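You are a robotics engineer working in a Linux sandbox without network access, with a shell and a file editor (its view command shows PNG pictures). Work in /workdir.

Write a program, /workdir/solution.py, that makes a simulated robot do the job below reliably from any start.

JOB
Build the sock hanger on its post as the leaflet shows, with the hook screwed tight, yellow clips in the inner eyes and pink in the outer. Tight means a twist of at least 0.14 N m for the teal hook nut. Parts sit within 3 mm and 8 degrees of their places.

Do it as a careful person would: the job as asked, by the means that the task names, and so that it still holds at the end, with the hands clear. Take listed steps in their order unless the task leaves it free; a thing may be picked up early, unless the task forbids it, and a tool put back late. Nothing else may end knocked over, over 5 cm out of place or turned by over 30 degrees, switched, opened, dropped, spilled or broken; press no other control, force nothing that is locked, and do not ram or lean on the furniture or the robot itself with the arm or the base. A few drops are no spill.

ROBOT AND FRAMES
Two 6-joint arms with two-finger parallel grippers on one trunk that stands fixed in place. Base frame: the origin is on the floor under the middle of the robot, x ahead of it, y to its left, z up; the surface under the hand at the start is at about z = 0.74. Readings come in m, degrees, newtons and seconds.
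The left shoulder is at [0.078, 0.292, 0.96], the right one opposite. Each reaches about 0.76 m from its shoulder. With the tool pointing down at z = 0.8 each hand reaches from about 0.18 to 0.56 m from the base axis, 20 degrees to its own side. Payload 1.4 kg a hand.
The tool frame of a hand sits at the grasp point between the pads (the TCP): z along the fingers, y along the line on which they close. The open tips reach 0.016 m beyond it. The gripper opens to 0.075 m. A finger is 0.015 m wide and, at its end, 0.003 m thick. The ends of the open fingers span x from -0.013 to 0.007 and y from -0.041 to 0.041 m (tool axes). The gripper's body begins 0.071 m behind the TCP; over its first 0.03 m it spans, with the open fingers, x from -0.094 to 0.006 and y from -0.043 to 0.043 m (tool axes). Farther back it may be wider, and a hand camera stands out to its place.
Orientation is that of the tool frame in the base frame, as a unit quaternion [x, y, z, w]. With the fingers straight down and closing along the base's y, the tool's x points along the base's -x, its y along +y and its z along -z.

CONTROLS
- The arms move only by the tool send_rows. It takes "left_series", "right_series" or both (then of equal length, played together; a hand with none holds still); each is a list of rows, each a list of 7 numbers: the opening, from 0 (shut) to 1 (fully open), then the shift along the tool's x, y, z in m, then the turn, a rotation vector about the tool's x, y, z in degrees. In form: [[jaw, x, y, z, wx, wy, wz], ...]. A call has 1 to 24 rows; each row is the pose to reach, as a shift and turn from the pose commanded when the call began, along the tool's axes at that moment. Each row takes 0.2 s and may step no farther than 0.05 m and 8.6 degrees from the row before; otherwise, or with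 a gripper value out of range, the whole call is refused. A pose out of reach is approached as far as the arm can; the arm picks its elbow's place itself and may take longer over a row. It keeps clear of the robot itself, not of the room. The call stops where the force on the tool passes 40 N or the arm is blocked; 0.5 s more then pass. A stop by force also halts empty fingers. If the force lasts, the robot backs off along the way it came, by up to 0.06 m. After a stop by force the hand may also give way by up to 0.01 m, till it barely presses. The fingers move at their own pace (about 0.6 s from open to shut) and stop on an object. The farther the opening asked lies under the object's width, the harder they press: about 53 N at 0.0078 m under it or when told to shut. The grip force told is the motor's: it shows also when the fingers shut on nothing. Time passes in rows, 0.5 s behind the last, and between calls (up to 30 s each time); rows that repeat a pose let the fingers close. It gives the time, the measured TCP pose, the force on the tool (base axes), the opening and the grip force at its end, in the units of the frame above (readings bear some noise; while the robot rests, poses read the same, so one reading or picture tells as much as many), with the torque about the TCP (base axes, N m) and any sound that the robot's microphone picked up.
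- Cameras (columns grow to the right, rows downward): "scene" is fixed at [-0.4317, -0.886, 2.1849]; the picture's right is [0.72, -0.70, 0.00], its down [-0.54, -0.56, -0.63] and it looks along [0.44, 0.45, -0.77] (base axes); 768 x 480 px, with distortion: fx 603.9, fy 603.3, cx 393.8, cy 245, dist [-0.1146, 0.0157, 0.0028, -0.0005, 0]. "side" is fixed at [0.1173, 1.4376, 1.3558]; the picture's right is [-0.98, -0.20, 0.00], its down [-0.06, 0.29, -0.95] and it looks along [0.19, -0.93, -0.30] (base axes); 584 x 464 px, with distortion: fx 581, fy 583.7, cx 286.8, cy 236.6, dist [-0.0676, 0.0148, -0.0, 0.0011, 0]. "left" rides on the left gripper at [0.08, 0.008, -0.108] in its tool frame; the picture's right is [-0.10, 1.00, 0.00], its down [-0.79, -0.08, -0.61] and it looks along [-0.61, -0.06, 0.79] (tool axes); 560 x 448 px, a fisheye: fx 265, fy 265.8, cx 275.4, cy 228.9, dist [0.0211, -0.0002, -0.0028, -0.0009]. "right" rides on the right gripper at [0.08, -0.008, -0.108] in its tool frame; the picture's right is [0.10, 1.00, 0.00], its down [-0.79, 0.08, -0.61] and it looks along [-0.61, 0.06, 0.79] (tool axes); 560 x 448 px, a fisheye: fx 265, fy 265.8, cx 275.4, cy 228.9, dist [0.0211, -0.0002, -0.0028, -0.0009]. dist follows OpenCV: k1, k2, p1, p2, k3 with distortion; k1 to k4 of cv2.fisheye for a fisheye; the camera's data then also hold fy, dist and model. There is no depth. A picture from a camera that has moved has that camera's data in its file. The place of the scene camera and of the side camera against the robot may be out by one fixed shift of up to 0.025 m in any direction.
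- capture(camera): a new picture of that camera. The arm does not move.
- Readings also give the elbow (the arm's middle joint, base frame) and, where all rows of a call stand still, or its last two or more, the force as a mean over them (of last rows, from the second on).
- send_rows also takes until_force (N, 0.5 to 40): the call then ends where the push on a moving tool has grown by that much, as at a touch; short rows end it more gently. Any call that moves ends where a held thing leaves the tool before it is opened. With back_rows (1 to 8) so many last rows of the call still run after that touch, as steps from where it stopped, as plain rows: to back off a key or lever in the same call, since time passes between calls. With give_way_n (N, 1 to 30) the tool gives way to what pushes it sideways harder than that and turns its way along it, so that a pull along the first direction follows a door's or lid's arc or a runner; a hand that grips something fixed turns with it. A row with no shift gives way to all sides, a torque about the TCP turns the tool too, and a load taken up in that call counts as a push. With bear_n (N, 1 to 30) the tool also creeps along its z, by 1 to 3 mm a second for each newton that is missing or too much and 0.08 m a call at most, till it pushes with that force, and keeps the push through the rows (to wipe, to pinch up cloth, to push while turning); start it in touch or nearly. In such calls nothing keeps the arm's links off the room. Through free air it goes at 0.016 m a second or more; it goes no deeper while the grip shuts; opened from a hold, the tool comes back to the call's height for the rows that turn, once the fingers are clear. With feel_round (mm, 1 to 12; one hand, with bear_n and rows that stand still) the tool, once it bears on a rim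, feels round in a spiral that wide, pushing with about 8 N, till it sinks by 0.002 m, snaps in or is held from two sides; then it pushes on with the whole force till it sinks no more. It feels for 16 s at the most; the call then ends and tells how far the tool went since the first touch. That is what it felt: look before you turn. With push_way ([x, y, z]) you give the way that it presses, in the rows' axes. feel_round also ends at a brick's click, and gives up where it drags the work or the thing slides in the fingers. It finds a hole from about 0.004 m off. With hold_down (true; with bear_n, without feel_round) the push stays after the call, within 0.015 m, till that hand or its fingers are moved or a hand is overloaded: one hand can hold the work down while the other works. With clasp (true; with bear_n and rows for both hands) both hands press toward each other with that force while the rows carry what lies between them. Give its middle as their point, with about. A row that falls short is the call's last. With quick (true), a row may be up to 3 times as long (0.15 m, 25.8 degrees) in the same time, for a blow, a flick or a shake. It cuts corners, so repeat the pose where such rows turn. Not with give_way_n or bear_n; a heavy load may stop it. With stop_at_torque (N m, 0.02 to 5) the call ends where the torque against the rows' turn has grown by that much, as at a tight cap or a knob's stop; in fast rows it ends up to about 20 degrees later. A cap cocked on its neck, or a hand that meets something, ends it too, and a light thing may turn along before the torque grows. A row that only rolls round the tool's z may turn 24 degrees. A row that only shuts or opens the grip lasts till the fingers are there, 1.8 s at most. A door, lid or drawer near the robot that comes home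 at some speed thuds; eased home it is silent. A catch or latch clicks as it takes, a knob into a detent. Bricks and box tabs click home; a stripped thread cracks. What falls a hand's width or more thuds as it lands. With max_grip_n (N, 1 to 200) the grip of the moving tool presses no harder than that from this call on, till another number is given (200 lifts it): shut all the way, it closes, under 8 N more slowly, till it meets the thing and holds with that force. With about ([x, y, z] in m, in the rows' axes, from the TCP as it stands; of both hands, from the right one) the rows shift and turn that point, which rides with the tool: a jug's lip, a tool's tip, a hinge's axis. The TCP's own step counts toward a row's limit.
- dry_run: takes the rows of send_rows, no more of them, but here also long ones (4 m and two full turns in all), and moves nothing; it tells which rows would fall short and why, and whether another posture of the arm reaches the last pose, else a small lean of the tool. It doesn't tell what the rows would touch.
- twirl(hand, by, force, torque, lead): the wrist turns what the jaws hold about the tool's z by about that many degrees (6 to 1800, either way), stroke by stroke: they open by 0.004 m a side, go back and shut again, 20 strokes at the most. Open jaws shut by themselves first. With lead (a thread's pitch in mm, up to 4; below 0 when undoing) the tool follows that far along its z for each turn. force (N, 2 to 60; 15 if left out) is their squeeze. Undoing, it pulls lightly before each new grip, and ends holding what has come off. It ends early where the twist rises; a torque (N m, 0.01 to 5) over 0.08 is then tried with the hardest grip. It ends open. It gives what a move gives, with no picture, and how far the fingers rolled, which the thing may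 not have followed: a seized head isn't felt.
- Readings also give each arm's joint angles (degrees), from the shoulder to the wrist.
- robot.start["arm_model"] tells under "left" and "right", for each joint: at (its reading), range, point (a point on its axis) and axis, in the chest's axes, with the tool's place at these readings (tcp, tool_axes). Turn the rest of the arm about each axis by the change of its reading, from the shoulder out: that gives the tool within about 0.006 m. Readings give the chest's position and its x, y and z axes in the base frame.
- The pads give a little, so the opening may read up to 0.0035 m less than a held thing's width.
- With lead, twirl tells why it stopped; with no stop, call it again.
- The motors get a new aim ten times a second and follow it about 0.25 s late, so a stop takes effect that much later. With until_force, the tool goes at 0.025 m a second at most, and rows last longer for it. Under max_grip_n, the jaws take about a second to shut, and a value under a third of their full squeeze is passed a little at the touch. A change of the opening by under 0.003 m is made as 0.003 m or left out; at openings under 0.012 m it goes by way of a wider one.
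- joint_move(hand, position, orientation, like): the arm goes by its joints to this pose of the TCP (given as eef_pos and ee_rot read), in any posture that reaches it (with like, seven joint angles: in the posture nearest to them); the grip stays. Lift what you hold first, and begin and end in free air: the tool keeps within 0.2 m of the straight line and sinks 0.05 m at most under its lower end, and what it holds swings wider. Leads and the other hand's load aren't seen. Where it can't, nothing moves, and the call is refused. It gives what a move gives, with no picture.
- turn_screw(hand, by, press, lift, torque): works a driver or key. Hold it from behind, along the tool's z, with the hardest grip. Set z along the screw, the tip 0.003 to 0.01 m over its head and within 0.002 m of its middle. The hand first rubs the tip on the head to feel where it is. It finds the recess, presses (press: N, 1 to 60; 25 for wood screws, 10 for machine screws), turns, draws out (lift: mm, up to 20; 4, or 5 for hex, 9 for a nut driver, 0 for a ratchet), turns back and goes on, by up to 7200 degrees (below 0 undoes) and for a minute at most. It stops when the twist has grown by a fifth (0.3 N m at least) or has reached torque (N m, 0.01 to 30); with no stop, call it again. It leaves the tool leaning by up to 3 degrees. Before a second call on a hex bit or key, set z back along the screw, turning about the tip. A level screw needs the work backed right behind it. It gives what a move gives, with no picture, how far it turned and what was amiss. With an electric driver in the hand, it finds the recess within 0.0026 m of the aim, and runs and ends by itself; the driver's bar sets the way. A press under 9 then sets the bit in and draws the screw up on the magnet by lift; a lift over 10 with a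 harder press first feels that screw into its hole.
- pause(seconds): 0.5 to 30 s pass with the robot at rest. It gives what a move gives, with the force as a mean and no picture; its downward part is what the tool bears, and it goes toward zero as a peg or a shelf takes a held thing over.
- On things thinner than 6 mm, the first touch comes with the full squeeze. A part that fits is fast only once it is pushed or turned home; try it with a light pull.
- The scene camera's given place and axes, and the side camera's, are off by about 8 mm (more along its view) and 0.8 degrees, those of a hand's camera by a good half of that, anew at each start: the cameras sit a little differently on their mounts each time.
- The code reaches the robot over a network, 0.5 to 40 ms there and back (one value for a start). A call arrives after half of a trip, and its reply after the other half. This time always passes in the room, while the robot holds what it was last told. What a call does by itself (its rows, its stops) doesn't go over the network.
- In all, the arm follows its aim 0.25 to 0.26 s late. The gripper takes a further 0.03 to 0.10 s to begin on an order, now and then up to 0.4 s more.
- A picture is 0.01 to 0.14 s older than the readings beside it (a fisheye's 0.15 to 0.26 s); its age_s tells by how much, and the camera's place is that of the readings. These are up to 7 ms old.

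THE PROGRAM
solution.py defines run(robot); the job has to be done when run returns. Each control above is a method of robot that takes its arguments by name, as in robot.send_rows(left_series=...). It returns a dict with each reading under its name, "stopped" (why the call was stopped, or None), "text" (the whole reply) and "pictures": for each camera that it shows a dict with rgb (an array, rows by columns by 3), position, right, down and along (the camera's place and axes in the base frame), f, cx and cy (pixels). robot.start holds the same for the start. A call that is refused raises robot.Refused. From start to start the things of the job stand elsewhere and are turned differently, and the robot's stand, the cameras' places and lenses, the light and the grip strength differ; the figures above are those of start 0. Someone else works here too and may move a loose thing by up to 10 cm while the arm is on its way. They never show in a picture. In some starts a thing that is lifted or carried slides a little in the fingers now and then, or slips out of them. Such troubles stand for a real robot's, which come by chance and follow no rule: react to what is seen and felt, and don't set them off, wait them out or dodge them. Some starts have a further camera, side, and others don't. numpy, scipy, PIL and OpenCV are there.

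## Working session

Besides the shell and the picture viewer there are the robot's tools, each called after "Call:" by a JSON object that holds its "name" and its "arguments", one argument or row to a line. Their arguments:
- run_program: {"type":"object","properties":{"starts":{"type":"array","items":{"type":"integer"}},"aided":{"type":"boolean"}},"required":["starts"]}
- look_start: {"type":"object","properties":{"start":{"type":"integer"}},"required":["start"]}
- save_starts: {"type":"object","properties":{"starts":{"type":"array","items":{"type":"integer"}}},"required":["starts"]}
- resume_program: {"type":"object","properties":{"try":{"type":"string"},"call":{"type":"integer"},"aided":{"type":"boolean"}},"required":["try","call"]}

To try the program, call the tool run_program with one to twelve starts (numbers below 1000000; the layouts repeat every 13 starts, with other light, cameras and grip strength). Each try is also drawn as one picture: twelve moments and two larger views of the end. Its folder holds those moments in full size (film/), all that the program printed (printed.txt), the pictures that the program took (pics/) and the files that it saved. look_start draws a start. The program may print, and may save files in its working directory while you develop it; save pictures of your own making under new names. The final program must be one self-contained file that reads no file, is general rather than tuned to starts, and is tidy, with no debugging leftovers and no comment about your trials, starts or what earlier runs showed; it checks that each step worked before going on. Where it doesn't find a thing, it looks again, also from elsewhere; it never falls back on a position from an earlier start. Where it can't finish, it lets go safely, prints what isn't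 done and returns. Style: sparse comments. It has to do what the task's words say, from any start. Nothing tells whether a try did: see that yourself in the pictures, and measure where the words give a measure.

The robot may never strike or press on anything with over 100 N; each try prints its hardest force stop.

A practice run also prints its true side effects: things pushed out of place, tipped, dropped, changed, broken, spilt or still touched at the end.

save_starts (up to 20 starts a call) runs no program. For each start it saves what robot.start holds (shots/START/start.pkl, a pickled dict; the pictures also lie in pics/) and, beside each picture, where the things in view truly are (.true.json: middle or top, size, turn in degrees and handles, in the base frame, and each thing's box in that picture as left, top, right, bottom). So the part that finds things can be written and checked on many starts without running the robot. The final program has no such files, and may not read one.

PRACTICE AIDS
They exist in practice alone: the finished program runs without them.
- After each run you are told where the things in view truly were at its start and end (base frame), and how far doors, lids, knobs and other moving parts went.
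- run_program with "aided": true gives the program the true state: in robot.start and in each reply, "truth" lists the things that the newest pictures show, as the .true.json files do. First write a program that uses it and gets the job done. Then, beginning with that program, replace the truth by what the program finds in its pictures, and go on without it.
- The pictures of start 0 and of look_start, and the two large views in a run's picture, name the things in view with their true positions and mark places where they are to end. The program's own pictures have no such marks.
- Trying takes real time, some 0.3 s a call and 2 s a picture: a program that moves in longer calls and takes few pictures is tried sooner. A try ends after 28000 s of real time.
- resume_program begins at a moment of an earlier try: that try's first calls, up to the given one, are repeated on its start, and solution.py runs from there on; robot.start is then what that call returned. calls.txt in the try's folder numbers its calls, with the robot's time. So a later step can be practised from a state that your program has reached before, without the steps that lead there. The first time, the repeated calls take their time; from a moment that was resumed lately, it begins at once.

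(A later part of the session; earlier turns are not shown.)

```bash
cd /workdir; cat src/i_skills.py
```

```text
from h_job import *


# ---------------------------------------------------------------- taking and putting

PIVOT, SWING = placed(-20, 200, 0), 10 * DEG
PADS = placed(-2, 0, 8)
SWINGS = np.array([PADS @ placed(x, 0, z) @ spin(EY, angle * DEG) @ inv(PADS)
                   for x in (-2.5, 0, 2.5) for z in (-2.5, 0, 2.5) for angle in range(-72, 73, 4)])
FIRM, SWUNG, ASKEW = spread((1.2, 0.4, 1.2), (1.2, 2.2, 1.2)), spread((2.5, 0.6, 2.5), (3, 4, 3)), spread((5, 0.6, 5), (4, 12, 4))


def unspun(kind, pose, like):
    """The pose of a round part, turned about its own axis to be like another."""
    return frame(pose[:3, 3], along(pose[:3, 2], like[:3, 0])) if kind.round else pose


def nearest(poses, pose):
    return poses[np.linalg.norm((poses - pose)[:, :3, 3], axis=1).argmin()]


Guess = namedtuple("Guess", "hold cover spans penalty step", defaults=(0, np.zeros(6)))


def hold_guesses(arm, before, free):
    """The part is held as before, has sagged by its weight or, if it is free, was knocked askew."""
    kind, last = arm.held.kind, arm.holds[0]
    downs = -np.array([before[2, :3], arm.tool[2, :3]]) * [1, 0, 1]
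    levers = np.cross(apply(inv(PADS) @ last, kind.centre), downs) * EY
    sags = block_diag(5 * MM * downs, 8 * DEG * np.clip(levers / (15 * MM), -1, 1))
    guesses = [Guess(hold, FIRM, spans) for hold in arm.holds for spans in ((10, 6, 3), (3, 3))[:1 + (kind in CLIPS)]]
    guesses.append(Guess(last, FIRM + sags.T @ sags / 2, (16, 6, 3), 1.5, sags.sum(0) / 2))
    return guesses + [Guess(last, ASKEW, (30, 6, 3), 5)] * free


class Handler(Worker):
    """Takes parts and puts them down, watching each step."""

    swung = 0.0

    def confirm(self, part, views, prior, cover, spans=(12, 6, 3), least=0.55):
        """Fits a part near a pose; None if the pictures show that it isn't there."""
        kind = part.kind
        fit = self.world.fit(kind, views, prior, cover, part, spans=spans)
        absence = self.world.absence(kind, views, fit.pose, part)
        log("confirm", kind.name, "%.2f" % fit.share, fit.count, "abs %.2f" % absence, gap(fit.pose, prior) / U)  # dbg
        plain = fit.share > 0.75 and fit.count > 30
        least = 0.35 if absence < 0.05 else least
        return fit if absence < (0.4 if plain else 0.15) and (fit.share > least or fit.total < 16) else None

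    def refit(self, part, views, shift=0.8, turn=0.8):
        fit = self.confirm(part, views, part.pose, part.cover + doubt(part.kind, part.pose, shift, turn))
        if fit is None:
            raise Mishap(f"the {part.kind.name} is not where it was")
        part.pose, part.cover = supported(part.kind, fit.pose, fit.cover), fit.cover
        return fit

    def watch_hold(self, arm, free=True):
        """Looks at the board and at the part in the fingers, and takes the likeliest guess at how it is held."""
        part, before, view = arm.held, arm.view.tool, self.look(arm)
        kind, pads, found = part.kind, arm.tool @ PADS, []
        if not arm.gripping:
            raise Mishap(f"the {kind.name} slipped out")
        guesses = hold_guesses(arm, before, free)
        evidence = kind in CLIPS and Evidence(self.world, view, kind.colour, part)
        if evidence:
            poses = arm.tool @ SWINGS @ arm.holds[0]
            counts = np.array([evidence.covered(kind, pose) for pose in poses])
            best = (counts / 15 + 20 * evidence.score(apply(poses, kind.core), 2) - 3 * abs(SWINGS[:, 0, 2])).argmax()
            guesses.append(Guess(SWINGS[best] @ arm.holds[0], SWUNG, (10, 6, 3), 5))
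        for hold, cover, spans, penalty, step in guesses:
            pose = arm.tool @ hold
            to_board = lever(pose[:3, 3] - pads[:3, 3]) @ np.kron(np.eye(2), pads[:3, :3])
            pose, cover = nudged(pose, to_board @ step), to_board @ cover @ to_board.T + doubt(kind, pose, 0, 0)
            fit = all(cost > 2 + penalty for cost, _, _ in found) and self.confirm(part, [view], pose, cover, spans, 0.35)
            if fit:
                fitted = unspun(kind, fit.pose, pose)
                strain = gap(fitted, pose) @ np.linalg.solve(cover, gap(fitted, pose)) / 2
                left_out = evidence and max(counts[best] - evidence.covered(kind, fitted), 0)
                cost = min(20, 0.6 * fit.total) * (1 - fit.share) + strain + penalty + left_out / 15
                found.append((cost, fitted, inv(arm.tool) @ fitted if penalty else hold))
        if not found:
            raise Mishap(f"the {kind.name} is askew in the fingers")
        _, part.pose, hold = min(found, key=lambda option: option[0])
        hold is arm.holds[0] or log("SLID", gap(hold, arm.holds[0]) / U, [round(float(f[0]), 1) for f in found])  # dbg
        arm.hold = inv(arm.tool) @ part.pose
        arm.holds = [hold] if hold is arm.holds[-1] else [hold, arm.holds[-1]]
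        truth(part)  # dbg
        return view

    def reach(self, arm, tool, **options):
        if not arm.glide(tool, **options):
            raise Mishap("the hand was held up")

    def take(self, part, step):
        arm, planned = step.arm, part.pose
        self.park(self.arms[arm is self.arms[0]])
        arm.set_jaw(step.opening)
        self.travel(arm, arm.calibration.joints(step.tool @ BACK, arm.way))
        for back in (16, 0, 10, 0, 0):
            self.refit(part, [self.look(arm)])
            tool = unspun(part.kind, part.pose, planned) @ inv(planned) @ step.tool
            self.reach(arm, tool @ placed(0, 0, -back))
            miss = apply(inv(tool), arm.tool[:3, 3])
            if np.linalg.norm(miss * [1, 0.5, 1]) < 2.2 * MM:
                break
        if np.linalg.norm(miss) > 5 * MM:
            raise Mishap("the hand was held up")
        arm.opening = step.opening
        arm.set_jaw(0)
        log("grip", "%.1f of %.1f" % (arm.width / MM, step.width / MM), "miss", miss / MM)  # dbg
        if not max(3 * MM, step.width - 6 * MM) < arm.width < step.width + 4 * MM:
            raise Mishap(f"the {part.kind.name} was not caught")
        arm.held, arm.grip = part, arm.width
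        turn = inv(unspun(part.kind, part.pose, planned)) @ part.pose
        arm.hold = frame(miss * [-1, 0, -1]) @ step.hold @ turn
        arm.holds, start = [arm.hold], arm.tool
        for move in step.way_out:
            self.reach(arm, nudged(start, move), free=move is step.way_out[-1])
        self.watch_hold(arm)

    def line_up(self, arm, station, place, aside):
        """Lowers the held part to just over its place, checking it at each entry height; False if it slid or missed the hole."""
        part, hold, clip, shares = arm.held, arm.hold, arm.held.kind in CLIPS, [0]
        for height in station.entries:
            offset = (height + 2.5) * MM * EZ + aside * (height > 30)
            for tries in (2, 1, 0):
                arrived = arm.glide(shifted(station.pose @ place, offset) @ inv(arm.hold))
                pressing = clip and arm.reading("contact_force")[2] > 3.2
                view = self.watch_hold(arm, not clip or height == station.entries[0])
                if station.host:
                    shares.append(0)
                    with contextlib.suppress(Mishap):
                        shares[-1] = self.refit(station.host, [view], 0.3, (0.2, 0.2, 0.5)).share
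                    pressing |= shares[-1] < max(0.3, min(0.75, max(shares) - 0.2))
                miss = apply(part.pose - station.pose @ place, -height * MM * EZ * clip) - offset
                log("line", height, miss / MM, gap(part.pose, station.pose @ place)[3:5] / DEG, "PRESSING" * int(pressing))  # dbg
                if not arrived or pressing or miss[2] > 6 * MM or apart(part.kind, hold, arm.hold) > 6 * MM:
                    return False
                if np.linalg.norm(miss[:2]) < ({60: 2, 46: 6}.get(height, 0.9) + 2 * (not tries)) * MM:
                    break
                if not tries:
                    return False
                self.reach(arm, shifted(station.pose @ place, offset + 9.5 * MM * EZ) @ inv(arm.hold))
        return True

    def put(self, arm, station):
        """Lowers the held part into a station; a clip that meets the rim is tried a little nearer and farther."""
        part, clip = arm.held, arm.held.kind in CLIPS
        snug = station.entries and not clip
        for aside in np.array([0, 0, 4, -4, 0]) * MM:
            pose, hold = self.planner.best_pose(arm, station), arm.hold
            if pose is None:
                break
            place = inv(station.pose) @ pose
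            self.travel(arm, arm.calibration.joints(shifted(pose, station.rise) @ inv(hold), arm.way))
            view = self.watch_hold(arm)
            if apart(part.kind, hold, arm.hold) > 6 * MM:
                continue
            if self.line_up(arm, station, place, aside * unit((pose - view.pose)[:3, 3] * [1, 1, 0])):
                pose = station.pose @ place
                if not station.entries:
                    self.reach(arm, shifted(pose, 9 * MM * EZ) @ inv(arm.hold))
                arm.glide(shifted(pose, (1 if station.host else -1.5) * MM * EZ) @ inv(arm.hold), pace=5 * MM, free=False)
                self.watch_hold(arm, not clip)
                log("seat", gap(part.pose, pose) / U, arm.reading("contact_force"))  # dbg
                x, y, z = (part.pose - pose)[:3, 3] / MM
                if (math.hypot(x, y) < 2.5 and (z < 2.5 or part.kind is NUT)) if snug else z < 7:
                    return self.let_go(arm, self.square(arm, station.host) if station.host and part.kind is OUTER_CLIP else pose)
            self.reach(arm, shifted(arm.tool, (pose[2, 3] + station.rise[2] - part.pose[2, 3]) * EZ))
        raise Mishap(f"the {part.kind.name} did not go in")

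    def square(self, arm, host):
        """Swings an arm by its outer clip to both ends of the hub's play, which centres it in its slot, then to the middle."""
        clip, host.pose = arm.held, host.face_up
        slot, turned = nearest(ARM_PLACES, host.pose), clip.pose[:3, :3]
        eye = (slot @ EYES[OUTER_CLIP])[:3, 3]
        for angle in (HUB_PLAY + EYE_PLAY, -HUB_PLAY - EYE_PLAY, EYE_PLAY, 0):
            arm.shove(frame(apply(spin(EZ, angle), eye) + MM * EZ, turned) @ inv(arm.hold))
            log("square %.1f" % (angle / DEG), (clip.pose[:3, 3] - apply(spin(EZ, angle), eye)) / MM, arm.reading("contact_force"), hanger())  # dbg
        host.pose, host.cover = slot, spread(0.5, (0.2, 0.2, 1))
        return frame(eye, along(EZ, turned[:, 0]))

    def set_down(self, arm):
        """Lays the held part on the mat, however it is held."""
        tool = self.planner.landing(arm)
        if tool is None:
            raise Mishap(f"there is no room to put the {arm.held.kind.name} down")
        self.travel(arm, arm.calibration.joints(shifted(tool, 40 * MM * EZ), arm.way))
        self.look(arm)
        arm.glide(tool, pace=5 * MM, free=False)
        self.let_go(arm, arm.tool @ arm.hold)

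    def let_go(self, arm, pose):
        part, arm.held = arm.held, None
        arm.set_jaw(arm.opening)
        part.pose, part.cover = pose, doubt(part.kind, pose, (0.8, 0.8, 2.5), 1.5)
        self.reach(arm, arm.tool @ BACK)
        self.refit(part, [self.look(arm)])
        truth(part)  # dbg

    def put_away(self, arm):
        """Hangs a held clip in a rack if the hold allows it; otherwise lays the part on the mat."""
        part = arm.held
        stows = sorted(self.planner.stows(part), key=lambda stow: stow.cost) if part.kind in CLIPS else []
        stow = next((stow for stow in stows if self.planner.best_pose(arm, stow) is not None), None)
        if stow:
            with contextlib.suppress(Mishap):
                self.put(arm, stow)
        if arm.held and arm.gripping:
            self.set_down(arm)

    def swing_board(self, angle):
        """Turns the board by its near rack, which draws the right end nearer or takes it back."""
        motions = PIVOT @ spin(EZ, np.linspace(0, -angle, 14)) @ inv(PIVOT)
        tools = [tool_pose(np.array([RACKS[0], -335, DECK + 5]) * MM, turn * DEG, pitch * DEG) for turn in (-90, 90) for pitch in (0, 15, 30)]
        arm, tool = min(itertools.product(self.arms, tools), key=lambda pair: stance_cost(pair[0], motions @ pair[1]).sum())
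        arm.opening = 55 * MM
        arm.set_jaw(arm.opening)
        self.go(arm, arm.calibration.joints(tool @ BACK, arm.way))
        self.look(arm)
        self.reach(arm, tool)
        arm.set_jaw(0)
        if not 22 * MM < arm.width < 32 * MM:
            raise Mishap("the rack was not caught")
        start = arm.tool
        arm.trace(motions @ start, free=False)
        arm.relax()
        motion = nudged(start, gap(arm.tool, start) * LEVEL) @ inv(start)
        self.swung -= heading(motion)
        for each in self.arms:
            each.calibration.board_moved(motion)
        arm.set_jaw(arm.opening)
        self.reach(arm, shifted(arm.tool, 40 * MM * EZ))
        self.inspect(SURVEY[1] + AROUND_SPOT, 2)

    def free_hands(self):
        """After a mishap: puts down what is still held, opens the fingers and draws back."""
        for arm in self.arms:
            if arm.held and np.linalg.norm((PLACES[arm.held.kind] - arm.held.pose)[:, :3, 3], axis=1).min() < 7 * MM:
                arm.held = None
            if arm.held and arm.gripping:
                with contextlib.suppress(Mishap):
                    self.put_away(arm)
            if arm.held and arm.gripping:
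                arm.glide(self.planner.lowered(arm), pace=5 * MM, free=False)
            arm.held = None
            if arm.jaw == 0:
                arm.set_jaw(arm.opening)
            if self.planner.room(arm.tool, arm.width, far=20 * MM) < 15 * MM:
                arm.glide(arm.tool @ BACK)
```

```bash
cd /workdir; sed -n 380,560p runs/044_start3006/calls.txt | cut -c1-170; cat vp.py; ls runs/044_start3006/pics | sed -n '1,6p'; ls runs/044_start3006/pics | wc -l
```

```text
380 630.6 s send_rows
381 630.6 s capture
382 632.2 s send_rows
383 633.5 s send_rows
384 633.5 s capture
385 635.1 s send_rows
386 635.1 s capture
387 636.2 s send_rows
388 637.8 s send_rows
389 637.8 s capture
390 641.4 s send_rows
391 642.3 s send_rows
392 642.3 s capture
393 646.2 s send_rows
394 646.2 s capture
395 648.2 s send_rows
396 651.0 s send_rows
397 652.6 s send_rows
398 652.6 s capture
399 654.1 s send_rows
400 654.1 s capture
401 655.5 s send_rows
402 655.6 s capture
403 657.0 s send_rows
404 657.1 s capture
405 658.5 s send_rows
406 658.6 s capture
407 660.1 s send_rows
408 661.5 s send_rows
409 663.0 s send_rows
410 663.0 s capture
411 666.7 s send_rows
412 668.2 s send_rows
413 668.3 s capture
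414 669.8 s send_rows
415 669.8 s capture
416 671.4 s send_rows
417 672.7 s send_rows
418 672.7 s capture
419 674.3 s send_rows
420 675.6 s send_rows
421 675.6 s capture
422 677.5 s send_rows
423 677.6 s capture
424 678.7 s send_rows
425 680.2 s send_rows
426 680.2 s capture
427 683.2 s send_rows
428 684.4 s send_rows
429 684.4 s capture
430 689.5 s send_rows
431 689.5 s capture
432 698.0 s send_rows
433 699.0 s send_rows
434 703.9 s send_rows
435 703.9 s capture
436 705.4 s send_rows
437 705.4 s capture
438 706.8 s send_rows
439 707.8 s send_rows
440 709.3 s send_rows
441 709.3 s capture
442 714.6 s send_rows
443 716.8 s send_rows
444 716.8 s capture
445 718.3 s send_rows
446 719.6 s send_rows
447 719.7 s capture
448 720.6 s send_rows
449 722.1 s send_rows
450 722.2 s capture
451 725.4 s send_rows
452 730.8 s send_rows
453 732.5 s send_rows
454 733.4 s send_rows
455 737.1 s send_rows
456 738.6 s send_rows
457 738.6 s capture
458 740.2 s send_rows
459 740.2 s capture
460 741.7 s send_rows
461 742.6 s send_rows
462 744.2 s send_rows
463 744.2 s capture
464 746.5 s send_rows
465 751.7 s send_rows
466 753.2 s send_rows
467 753.2 s capture
468 754.8 s send_rows
469 754.8 s capture
470 756.4 s send_rows
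471 757.7 s send_rows
472 757.8 s capture
473 759.4 s send_rows
474 760.7 s send_rows
475 760.7 s capture
476 762.3 s send_rows
477 762.3 s capture
478 764.1 s send_rows
479 765.5 s send_rows
480 765.5 s capture
481 767.2 s send_rows
482 767.2 s capture
483 768.8 s send_rows
484 770.2 s send_rows
485 770.2 s capture
486 771.8 s send_rows
487 771.8 s capture
488 773.4 s send_rows
489 774.8 s send_rows
490 774.8 s capture
491 776.4 s send_rows
492 776.4 s capture
493 778.0 s send_rows
494 779.4 s send_rows
495 779.4 s capture
496 781.0 s send_rows
497 781.0 s capture
498 782.6 s send_rows
499 788.4 s send_rows
500 790.4 s send_rows
501 792.3 s send_rows
502 792.3 s capture
503 794.8 s send_rows
504 795.7 s send_rows
505 797.2 s send_rows
506 797.3 s capture
507 799.0 s send_rows
508 803.2 s send_rows
509 804.1 s send_rows
510 804.1 s capture
511 809.6 s send_rows
512 810.5 s send_rows
513 810.6 s capture
514 813.0 s send_rows
515 816.9 s send_rows
516 818.2 s send_rows
517 818.3 s capture
518 820.0 s send_rows
519 824.4 s send_rows
520 825.3 s send_rows
521 825.3 s capture
522 830.8 s send_rows
523 832.4 s send_rows
524 832.4 s capture
525 839.2 s send_rows
526 844.8 s send_rows
527 847.1 s send_rows
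528 848.6 s send_rows
529 848.6 s capture
530 850.3 s send_rows
531 851.1 s joint_move
532 852.6 s send_rows
533 854.3 s send_rows
534 859.7 s send_rows
535 862.0 s send_rows
536 865.8 s send_rows
537 865.8 s capture
538 870.6 s send_rows
539 870.6 s capture
540 873.2 s send_rows
541 875.8 s send_rows
542 875.8 s capture
543 877.3 s send_rows
544 877.4 s capture
545 878.9 s send_rows
546 879.8 s send_rows
547 881.3 s send_rows
548 881.4 s capture
549 884.3 s send_rows
550 889.6 s send_rows
551 892.8 s send_rows
552 892.8 s capture
553 894.3 s send_rows
554 894.3 s capture
555 895.9 s send_rows
556 897.2 s send_rows
557 897.2 s capture
558 898.8 s send_rows
559 900.1 s send_rows
560 900.1 s capture
"""vp.py RUN first last [scale]: montage of the program's pictures"""
import sys,glob,os,cv2,numpy as np
R=glob.glob('/workdir/runs/%s*'%sys.argv[1])[0];a,b=int(sys.argv[2]),int(sys.argv[3]);sc=float(sys.argv[4]) if len(sys.argv)>4 else .6
times=[l.split()[1] for l in open(R+'/calls.txt') if 'capture' in l]
calls=[l.split()[0] for l in open(R+'/calls.txt') if 'capture' in l]
fs=sorted((f for f in glob.glob(R+'/pics/*.png') if not os.path.basename(f).startswith('000')),key=lambda f:int(os.path.basename(f).split('_')[0]))
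ims=[]
for i in range(a,min(b+1,len(fs))):
    im=cv2.resize(cv2.imread(fs[i])[30:330,110:450],None,fx=sc,fy=sc,interpolation=cv2.INTER_AREA)
    cv2.putText(im,'%d c%s t%s'%(i,calls[i],times[i].split('.')[0]),(3,14),0,.45,(0,255,255),1);ims.append(im)
n=int(1430/ims[0].shape[1]);ims+=[ims[0]*0]*(-len(ims)%n)
cv2.imwrite('/workdir/v/a.png',np.vstack([np.hstack(ims[i:i+n]) for i in range(0,len(ims),n)]))
000_left.json
000_left.png
000_right.json
000_right.png
000_scene.json
000_scene.png
1016
```

```bash
cd /workdir; grep capture runs/044_start3006/calls.txt | awk '{print NR-1, $1, $2}' | awk '$2>=385 && $2<=545' | tr '\n' ';'; python3 vp.py 044_start3006 133 162 0.7
```

```text
130 386 635.1;131 389 637.8;132 392 642.3;133 394 646.2;134 398 652.6;135 400 654.1;136 402 655.6;137 404 657.1;138 406 658.6;139 410 663.0;140 413 668.3;141 415 669.8;142 418 672.7;143 421 675.6;144 423 677.6;145 426 680.2;146 429 684.4;147 431 689.5;148 435 703.9;149 437 705.4;150 441 709.3;151 444 716.8;152 447 719.7;153 450 722.2;154 457 738.6;155 459 740.2;156 463 744.2;157 467 753.2;158 469 754.8;159 472 757.8;160 475 760.7;161 477 762.3;162 480 765.5;163 482 767.2;164 485 770.2;165 487 771.8;166 490 774.8;167 492 776.4;168 495 779.4;169 497 781.0;170 502 792.3;171 506 797.3;172 510 804.1;173 513 810.6;174 517 818.3;175 521 825.3;176 524 832.4;177 529 848.6;178 537 865.8;179 539 870.6;180 542 875.8;181 544 877.4;
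```

View /workdir/v/a.png

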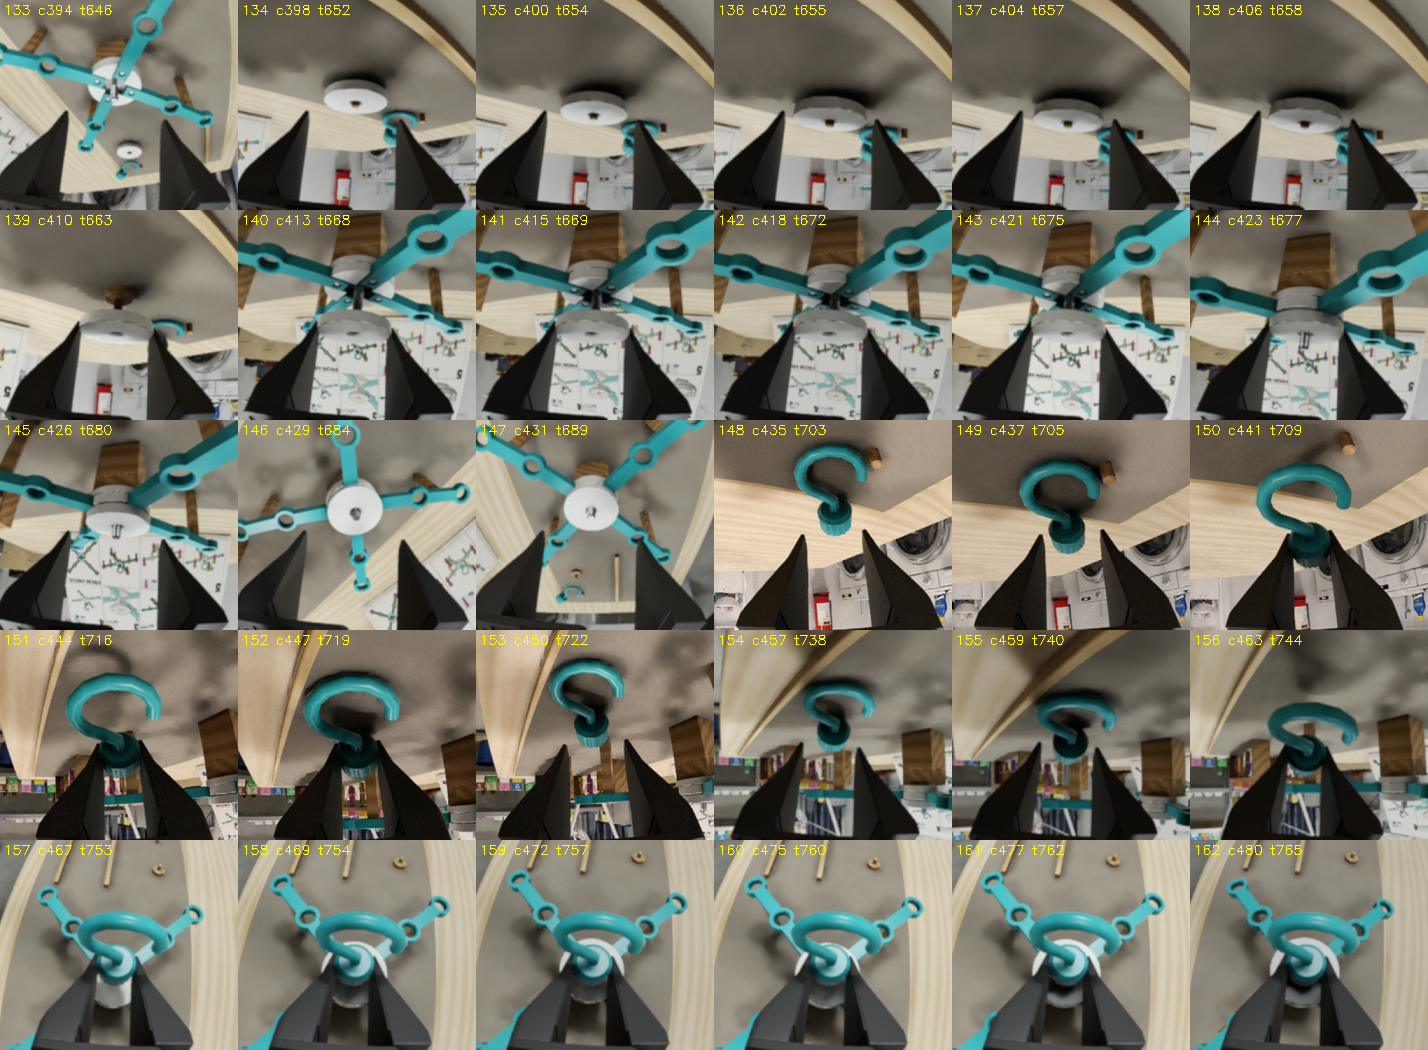

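```bash
cd /workdir; python3 vp.py 044_start3006 156 181 0.8
```

```text
(no output)
```

View /workdir/v/a.png

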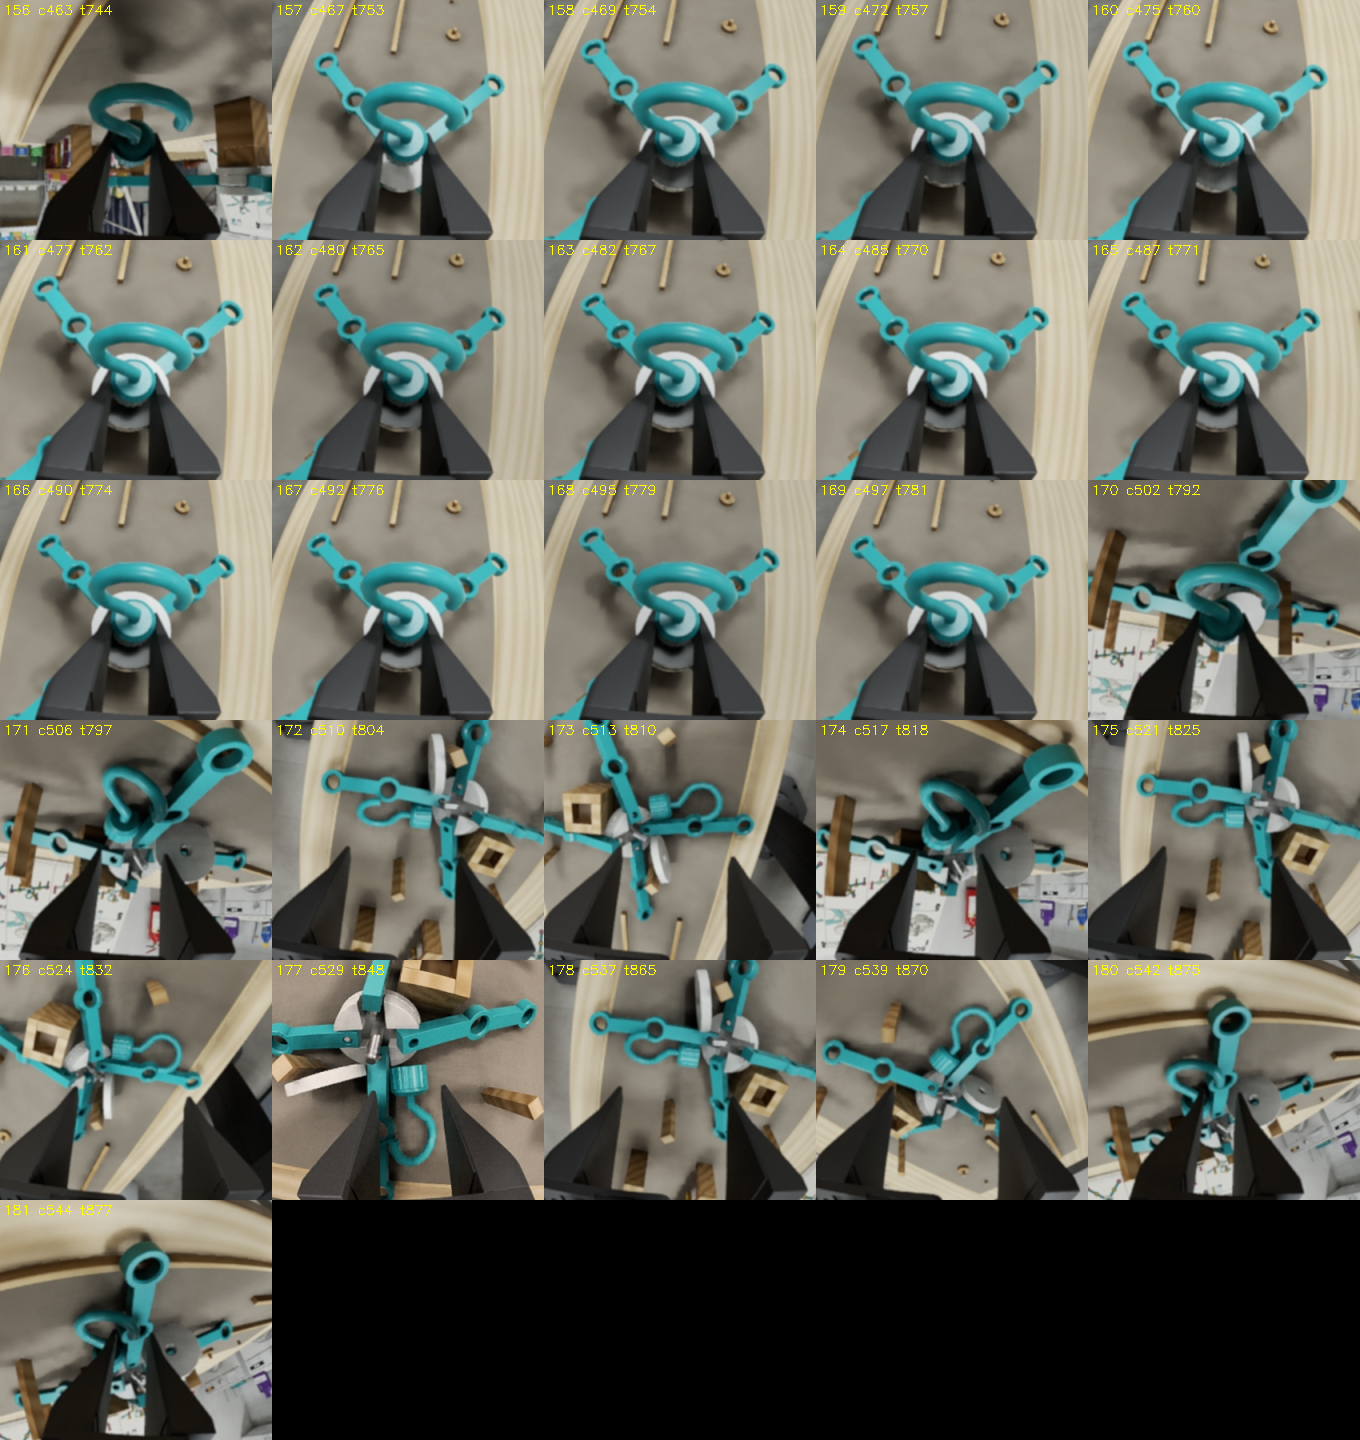

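```bash
cd /workdir; ls runs/044_start3006; wc runs/044_start3006/*.txt; cat src/h_job.py; cat src/e_arm.py
```

```text
calls.txt
film
film.png
pics
printed.txt
solution.py
 1394  5576 30684 runs/044_start3006/calls.txt
   16   165   799 runs/044_start3006/printed.txt
 1410  5741 31483 total
from g_plan import *
from dbg import *  # dbg


# ---------------------------------------------------------------- seeing and moving

PARKED = {"left": np.radians([50, 5, 88, 78, 0, 0]), "right": np.radians([-50, 5, 88, 78, 0, 0])}
SURVEY = np.array([(-40, -330, 770), (-40, -200, 770), (-70, 260, 760), (50, 350, 760)]) * MM
SEARCH = np.array([(x, y, 760) for y in (370, 190, 0, -190, -370) for x in (-120, 90)]) * MM
BOARD_SLIDES = ((0.1, 0.02), (6, 1.5))
AROUND_SPOT = np.array([(x, y, 0) for x in (-50, -15, 15, 50) for y in (-40, 0, 40)]) * MM


class Mishap(Exception):
    pass


class Worker:
    """Finds the board and the parts, and moves the hands among them."""

    def __init__(self, robot):
        self.robot, self.world = robot, World()
        self.arms = [Arm(robot, hand) for hand in HANDS]
        self.planner = Planner(self.world, self.arms)

    def park(self, arm):
        if abs(arm.q - PARKED[arm.hand]).max() > 4 * DEG:
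            self.travel(arm, PARKED[arm.hand])

    def travel(self, arm, joints):
        corners = self.planner.route(arm, joints)
        if corners is None:
            raise Mishap("no clear way for the hand")
        for corner in corners:
            if not arm.sweep(corner, 0.7 if arm.held else 1.0):
                raise Mishap(f"the hand was stopped: {arm.reply['stopped']}")

    def go(self, arm, joints):
        self.park(self.arms[arm is self.arms[0]])
        self.travel(arm, joints)

    def look(self, arm, view=None, start=None):
        """A picture whose camera is placed against the board; it also corrects the arm's calibration."""
        view, calibration = view or arm.picture(), arm.calibration
        view.mount, prior = arm.mount, arm.tool @ arm.mount
        H = calibration.slopes(arm.q, arm.way, prior[:3, 3])
        fits = []
        for slide in BOARD_SLIDES:
            view.pose = prior
            arm.carry_along()
            cover = H @ (calibration.cover + calibration.board_shift(*slide)) @ H.T
            span = np.clip(800 * math.sqrt(np.trace(cover[:3, :3]) / 0.2 ** 2 + np.trace(cover[3:, 3:])), 9, 30)
            fits.append(self.world.place_camera(view, prior, cover, arm.held, start=start, spans=(round(span), 6, 3)[start is not None:]))
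            log("look", arm.hand[0], "%.2f" % fits[-1].share, fits[-1].count, "span %d" % span, gap(fits[-1].pose @ inv(arm.mount), arm.tool) / U)  # dbg
            if fits[0].share > 0.65 or fits[0].total < 100:
                break
        slid = int(fits[-1].share > max(fits[0].share + 0.15, 0.65))
        fit = fits[slid]
        view.placed = fit.share > 0.5 and fit.count > 20
        if view.placed:
            for other in self.arms:
                other.calibration.cover += other.calibration.board_shift(*BOARD_SLIDES[slid])
            calibration.correct(H, gap(fit.pose, prior), fit.cover)
        view.pose = arm.tool @ arm.mount
        arm.carry_along()
        view.balance(arm.view, self.world.items())
        arm.view = view
        self.world.note_table(view)
        keep(view, self.world)  # dbg
        return view

    def wake(self):
        """Calibrates each hand's camera on its fingers and finds the board with it."""
        for arm in self.arms:
            tool = forward(arm.hand, arm.q)
            if tool[2, 3] < 0.97:
                arm.sweep(inverse(arm.hand, shifted(tool, [-0.02, 0, 0.99 - tool[2, 3]])))
        self.arms[0].sweep(PARKED["left"])
        board, cover = frame([0.48, -0.2, 0]), spread((70, 90, 8), (1, 1, 5))
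        for arm, sides in zip(self.arms[::-1], ((-0.3, -0.18, -0.4), (0.08, 0.2, 0.03))):
            for y in sides:
                arm.sweep(inverse(arm.hand, tool_pose([0.36, y, 0.97], 0, 5 * DEG)))
                views = []
                for width in (12 * MM, 40 * MM, OPENING):
                    arm.set_jaw(width)
                    views.append(arm.picture())
                arm.mount = find_mount(views).pose
                arm.calibration = Calibration(arm.hand, board)
                arm.calibration.cover[:6, :6] = cover
                if self.find_board(arm, views[-1]):
                    break
            else:
                raise Mishap("the work board was not found")
            board, cover = inv(arm.calibration.base()), spread((30, 30, 8), (1, 1, 5))
            arm.sweep(PARKED[arm.hand])

    def find_board(self, arm, view):
        view.mount, view.pose = arm.mount, arm.tool @ arm.mount
        H = arm.calibration.slopes(arm.q, arm.way, view.pose[:3, 3])
        rough, fits = rough_camera(view, H @ arm.calibration.cover @ H.T, self.world.rng), []
        for shift in sorted(range(-280, 281, 35), key=abs):
            fits.append(self.world.place_camera(view, shifted(rough, shift * MM * EY), spread(12, 2.5)))
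            if fits[-1].share > 0.65 and fits[-1].count > 150:
                break
        best = max(fits, key=lambda fit: fit.share * (fit.count > 150))
        log("board", [round(f.share, 2) for f in fits], best.count)  # dbg
        return best.share > 0.55 and self.look(arm, view, best.pose).placed

    def inspect(self, points, count, lowest=0.865):
        """Pictures of some points from different sides."""
        views, arms = [], self.arms
        for _ in range(count + 3):
            arm, joints = self.planner.viewpoint(arms, points, views, lowest)
            with contextlib.suppress(Mishap):
                if arm and len(views) < count:
                    arms = [arm]
                    self.go(arm, joints)
                    arm.set_jaw(OPENING)
                    views.append(self.look(arm))
            if len(views) == count:
                break
        return views

    def discover(self, views):
        for kind in KINDS:
            while views and self.world.missing(kind):
                fit = self.world.search(kind, views)
                if fit is None:
                    break
                self.world.parts.append(Part(kind, supported(kind, fit.pose, fit.cover), fit.cover))
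                log("FOUND", kind.name, show(fit.pose), "%.2f" % fit.share, fit.count)  # dbg

    def survey(self, near=None):
        """Looks over the board, first round a given point, until every part is found."""
        rounds = [SURVEY] + [[spot] for spot in SEARCH]
        if near is not None:
            rounds.insert(0, [np.r_[near[:2], min(near[2], 0.8)]])
        views = []
        for spots in rounds:
            new = [view for spot in spots for view in self.inspect(spot + AROUND_SPOT, 2 if len(spots) > 1 else 3)]
            if not any(view.placed for view in new):
                self.wake()
            views += [view for view in new if view.placed]
            self.discover(views[-max(len(new), 6):])
            if not any(map(self.world.missing, KINDS)):
                return
from d_view import *
from dbg import *  # dbg


# ---------------------------------------------------------------- one arm

OPENING = 0.075
FRICTION_LAG = np.radians([0.18, 0.7, 0.5, 0.6, 0.4, 0.35])


class Calibration:
    """Kalman filter for how the tool truly lies against the board, given the joint readings.

    The state holds the shoulder's pose, the joints' offsets, sag and play, and what is left over near the last look.
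    """

    LEFT_OVER = spread(0.7, 0.15)

    def __init__(self, hand, board):
        self.hand, self.shoulder = hand, inv(board) @ frame(SHOULDER[hand])
        self.state = np.r_[np.zeros(12), np.radians([0, 0, 0.3, 0.45, 1, 0, -0.2, -0.05, 0, -0.05, 0, -0.03]), np.zeros(6)]
        self.cover = block_diag(spread(20, (1, 1, 3)), np.diag(np.radians(
            [1, 2, 3, 3, 3, 3, 0.01, 0.15, 0.2, 0.4, 0.7, 0.01, 0.12, 0.06, 0.06, 0.1, 0.12, 0.12]) ** 2), self.LEFT_OVER)

    def base(self):
        return nudged(self.shoulder, self.state[:6]) @ frame(-SHOULDER[self.hand])

    def true_joints(self, q, way):
        q = q + self.state[6:12]
        return q + self.state[12:18] * weight_torques(self.hand, q) + self.state[18:24] * way

    def tool(self, q, way):
        return nudged(self.base() @ forward(self.hand, self.true_joints(q, way)), self.state[24:])

    def rough_joints(self, tools):
        return inverse(self.hand, inv(self.base()) @ tools) - self.state[6:12] - self.state[12:18] * [0, 8, 5, 0.5, 0, 0]

    def bent_joints(self, tools):
        """How the joints truly stand, given that the TCP reads about right in the middle of the workspace."""
        middle = np.radians([0, 35, 85, 55, 0, 0])
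        shift = (forward(self.hand, middle) - forward(self.hand, self.true_joints(middle, 0)))[:3, 3]
        return inverse(self.hand, shifted(inv(self.base()) @ tools, shift))

    def bounded(self, q):
        """Joint readings near the given ones that the arm can take up."""
        for _ in range(3):
            q = np.clip(q, *(LIMITS + [DEG, -DEG]).T)
            true = self.bent_joints(self.tool(q, 0))
            q = q + np.clip(true, *(TRUE_LIMITS + [2 * DEG, -2 * DEG]).T) - true
        return np.clip(q, *(LIMITS + [DEG, -DEG]).T)

    def joints(self, tool, way):
        true = inverse(self.hand, inv(self.base()) @ nudged(tool, -self.state[24:]))
        q = true - self.state[6:12]
        for _ in range(2):
            q = q + true - self.true_joints(q, way)
        return q

    def slopes(self, q, way, point):
        tip, base = self.tool(q, way)[:3, 3], self.base()
        J = np.kron(np.eye(2), base[:3, :3]) @ jacobian(self.hand, self.true_joints(q, way))
        load = weight_torques(self.hand, q + self.state[6:12])
        return lever(point - tip) @ np.hstack([lever(tip - apply(base, SHOULDER[self.hand])), J, J * load, J * way, np.eye(6)])

    def moved(self, angle):
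        kept = np.r_[np.ones(24), np.full(6, math.exp(-angle / 0.5) * 0.97)]
        self.state *= kept
        self.cover *= np.outer(kept, kept)
        self.cover[24:, 24:] += (1 - kept[-1] ** 2) * self.LEFT_OVER

    def board_shift(self, shift, turn):
        """What it adds to the covariance if the board may have slid by so much."""
        to_shoulder = lever(self.shoulder[:3, 3])
        return block_diag(to_shoulder @ spread((shift, shift, 0), (0, 0, turn)) @ to_shoulder.T, np.zeros((24, 24)))

    def board_moved(self, motion):
        self.shoulder, self.state[:6] = inv(motion) @ nudged(self.shoulder, self.state[:6]), 0
        self.cover += self.board_shift(5, 1.2)

    def correct(self, H, step, posterior):
        prior = H @ self.cover @ H.T
        gain = self.cover @ H.T @ np.linalg.inv(prior)
        self.state += gain @ step
        self.cover -= gain @ (prior - posterior) @ gain.T


class Arm:
    def __init__(self, robot, hand):
        self.robot, self.hand = robot, hand
        self.q = read_joints(robot.start, hand)
        self.aim, self.way, self.lag = self.q.copy(), np.zeros(6), np.outer([-1, 1], FRICTION_LAG)
        self.reply, self.jaw, self.width = robot.start, 1.0, robot.start[hand + "_width"]
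        self.view = View(robot.start["pictures"][hand])
        self.mount = inv(forward(hand, self.q)) @ self.view.pose
        self.calibration = Calibration(hand, np.eye(4))
        self.held, self.hold, self.holds, self.grip, self.opening = None, None, [], 0.0, OPENING
        self.spurned, self.astray = [], False

    @property
    def tool(self):
        return self.calibration.tool(self.q, self.way)

    @property
    def gripping(self):
        return self.width > max(self.grip - 5 * MM, 2.5 * MM)

    def carry_along(self):
        if self.held:
            self.held.pose = self.tool @ self.hold

    def reading(self, name):
        return np.array(self.reply[f"{self.hand}_{name}"])

    def note(self, reply):
        q = read_joints(reply, self.hand)
        if abs(q - self.q).max() > 0.05 * DEG:
            self.calibration.moved(np.linalg.norm(q - self.q))
        self.reply, self.q, self.width = reply, q, reply[self.hand + "_width"]
        self.carry_along()

    def picture(self):
        view = View(self.robot.capture(camera=self.hand)["pictures"][self.hand])
        view.pose, view.mount, view.width = self.tool @ self.mount, self.mount, self.width
        return view

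    def send(self, aims, **options):
        """Plays commanded joint angles as rows; False if the call was stopped."""
        poses = inv(forward(self.hand, self.aim)) @ forward(self.hand, np.array(aims))
        rows = np.column_stack([np.full(len(poses), self.jaw), poses[:, :3, 3], rotvec(poses[:, :3, :3]) / DEG])
        self.note(self.robot.send_rows(**{self.hand + "_series": rows.tolist()}, **options))
        self.aim = np.array(aims[-1])
        self.astray |= "out of reach" in self.reply["text"]
        if self.reply["stopped"]:
            self.relax()
        return not self.reply["stopped"]

    def relax(self):
        """Commands the pose that the arm has, so that it stops pressing and its command is known again."""
        reply, self.aim, self.astray = self.reply, self.q.copy(), True
        pose = forward(self.hand, self.aim)
        with contextlib.suppress(self.robot.Refused):
            self.note(self.robot.joint_move(hand=self.hand, position=pose[:3, 3].tolist(), like=list(reply[self.hand + "_joint angles"]),
                                            orientation=Rotation.from_matrix(pose[:3, :3]).as_quat().tolist()))
            self.astray = False
        self.reply = {**self.reply, "stopped": reply["stopped"], "text": reply["text"]}

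    def short_steps(self, start, end):
        step = gap(forward(self.hand, end), forward(self.hand, start))
        if np.linalg.norm(step[:3]) < 0.049 and np.linalg.norm(step[3:]) < 8.5 * DEG and abs(end - start).max() < 20 * DEG:
            return [end]
        return self.short_steps(start, (start + end) / 2) + self.short_steps((start + end) / 2, end)

    def follow(self, path, free=True, **options):
        """Runs through joint readings, leading each joint by its friction; False if it didn't get there."""
        aims, last, way = [self.aim], self.q, np.zeros(6)
        path = np.clip(path, *LIMITS.T)
        for q in path:
            moving = abs(q - last) > 0.06 * DEG
            way, last = np.where(moving, np.sign(q - last), way), np.where(moving, q, last)
            aims += self.short_steps(aims[-1], q + self.lead(way))
        self.way = np.where(way == 0, self.way, way)
        aims += aims[-1:]
        start, before = self.q, self.aim.copy()  # dbg
        if not all(self.send(aims[i:i + 24], **options) for i in range(1, len(aims), 24)):
            return False
        record(self.hand, start, np.array(path), before, self.aim.copy(), self.q.copy(), self.lead(way), way, free)  # dbg
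        miss = gap(forward(self.hand, self.q), forward(self.hand, path[-1]))
        if free and (np.linalg.norm(miss[:3]) > 16 * MM or np.linalg.norm(miss[3:]) > 3.5 * DEG):
            self.spurned.append(self.calibration.tool(path[-1], self.way))
            self.relax()
            return False
        if self.astray:
            self.relax()
        elif free and len(path) > 2:
            joints = np.nonzero(abs(path[-1] - path[-3]) > 0.5 * DEG)[0]
            self.lag[(way[joints] > 0).astype(int), joints] += 0.12 * np.clip(path[-1] - self.q, -0.5 * DEG, 0.5 * DEG)[joints]
        return True

    def lead(self, way):
        return np.where(way > 0, self.lag[1], self.lag[0]) * abs(way)

    def sweep(self, goal, pace=1.0):
        """Goes to joint readings on a straight line among the joints."""
        poses = forward(self.hand, np.linspace(self.q, goal, 9))
        steps = np.array([gap(b, a) for a, b in zip(poses, poses[1:])])
        length = np.maximum(np.linalg.norm(steps[:, :3], axis=1) / 0.04, np.linalg.norm(steps[:, 3:], axis=1) / (7.5 * DEG))
        count = 1 + int(8 * length.max() / pace)
        shares = np.interp(np.arange(1, count + 3), [0, 1, count + 1, count + 2], [0, 0.3, count - 0.3, count]) / count
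        return self.follow(self.q + shares[:, None] * (goal - self.q))

    def glide(self, goal, pace=8 * MM, free=True, **options):
        """Takes the tool straight to a pose."""
        step = gap(self.tool, goal)
        count = max(3, math.ceil(max(np.linalg.norm(step[:3]), np.linalg.norm(step[3:]) * 0.1) / pace))
        change = self.calibration.joints(goal, self.way) - self.calibration.joints(nudged(goal, step * 0.2), self.way)
        way = np.where(abs(change) > 0.012 * DEG, np.sign(change), self.way)
        rests = (1 + np.cos(np.arange(1, count + 1) / count * math.pi)) / 2
        return self.follow([self.calibration.joints(nudged(goal, step * rest), way) for rest in rests], free, **options)

    def shove(self, goal):
        """Takes the tool sideways to a pose against a small resistance; the soft joints need an aim beyond it."""
        way, beyond = unit((goal - self.tool)[:3, 3] * [1, 1, 0]), 0.0
        for _ in range(10):
            self.glide(shifted(goal, beyond * way), free=False)
            left = (goal - self.tool)[:3, 3] @ way
            log("   shove %.1f left %.1f" % (beyond / MM, left / MM), (goal - self.tool)[:3, 3] / MM, self.reading("contact_force"), hanger())  # dbg
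            beyond += max(0.8 * left, MM)
            if left < 0.5 * MM or beyond > 30 * MM:
                break

    def trace(self, tools, free=True, **options):
        """Takes the tool through poses."""
        return self.follow([self.calibration.joints(tool, self.way) for tool in tools], free, **options)

    def set_jaw(self, width, **options):
        jaw, self.jaw = self.jaw, float(np.clip(width / OPENING, 0, 1))
        if jaw != self.jaw:
            self.send([self.aim], **options)
```

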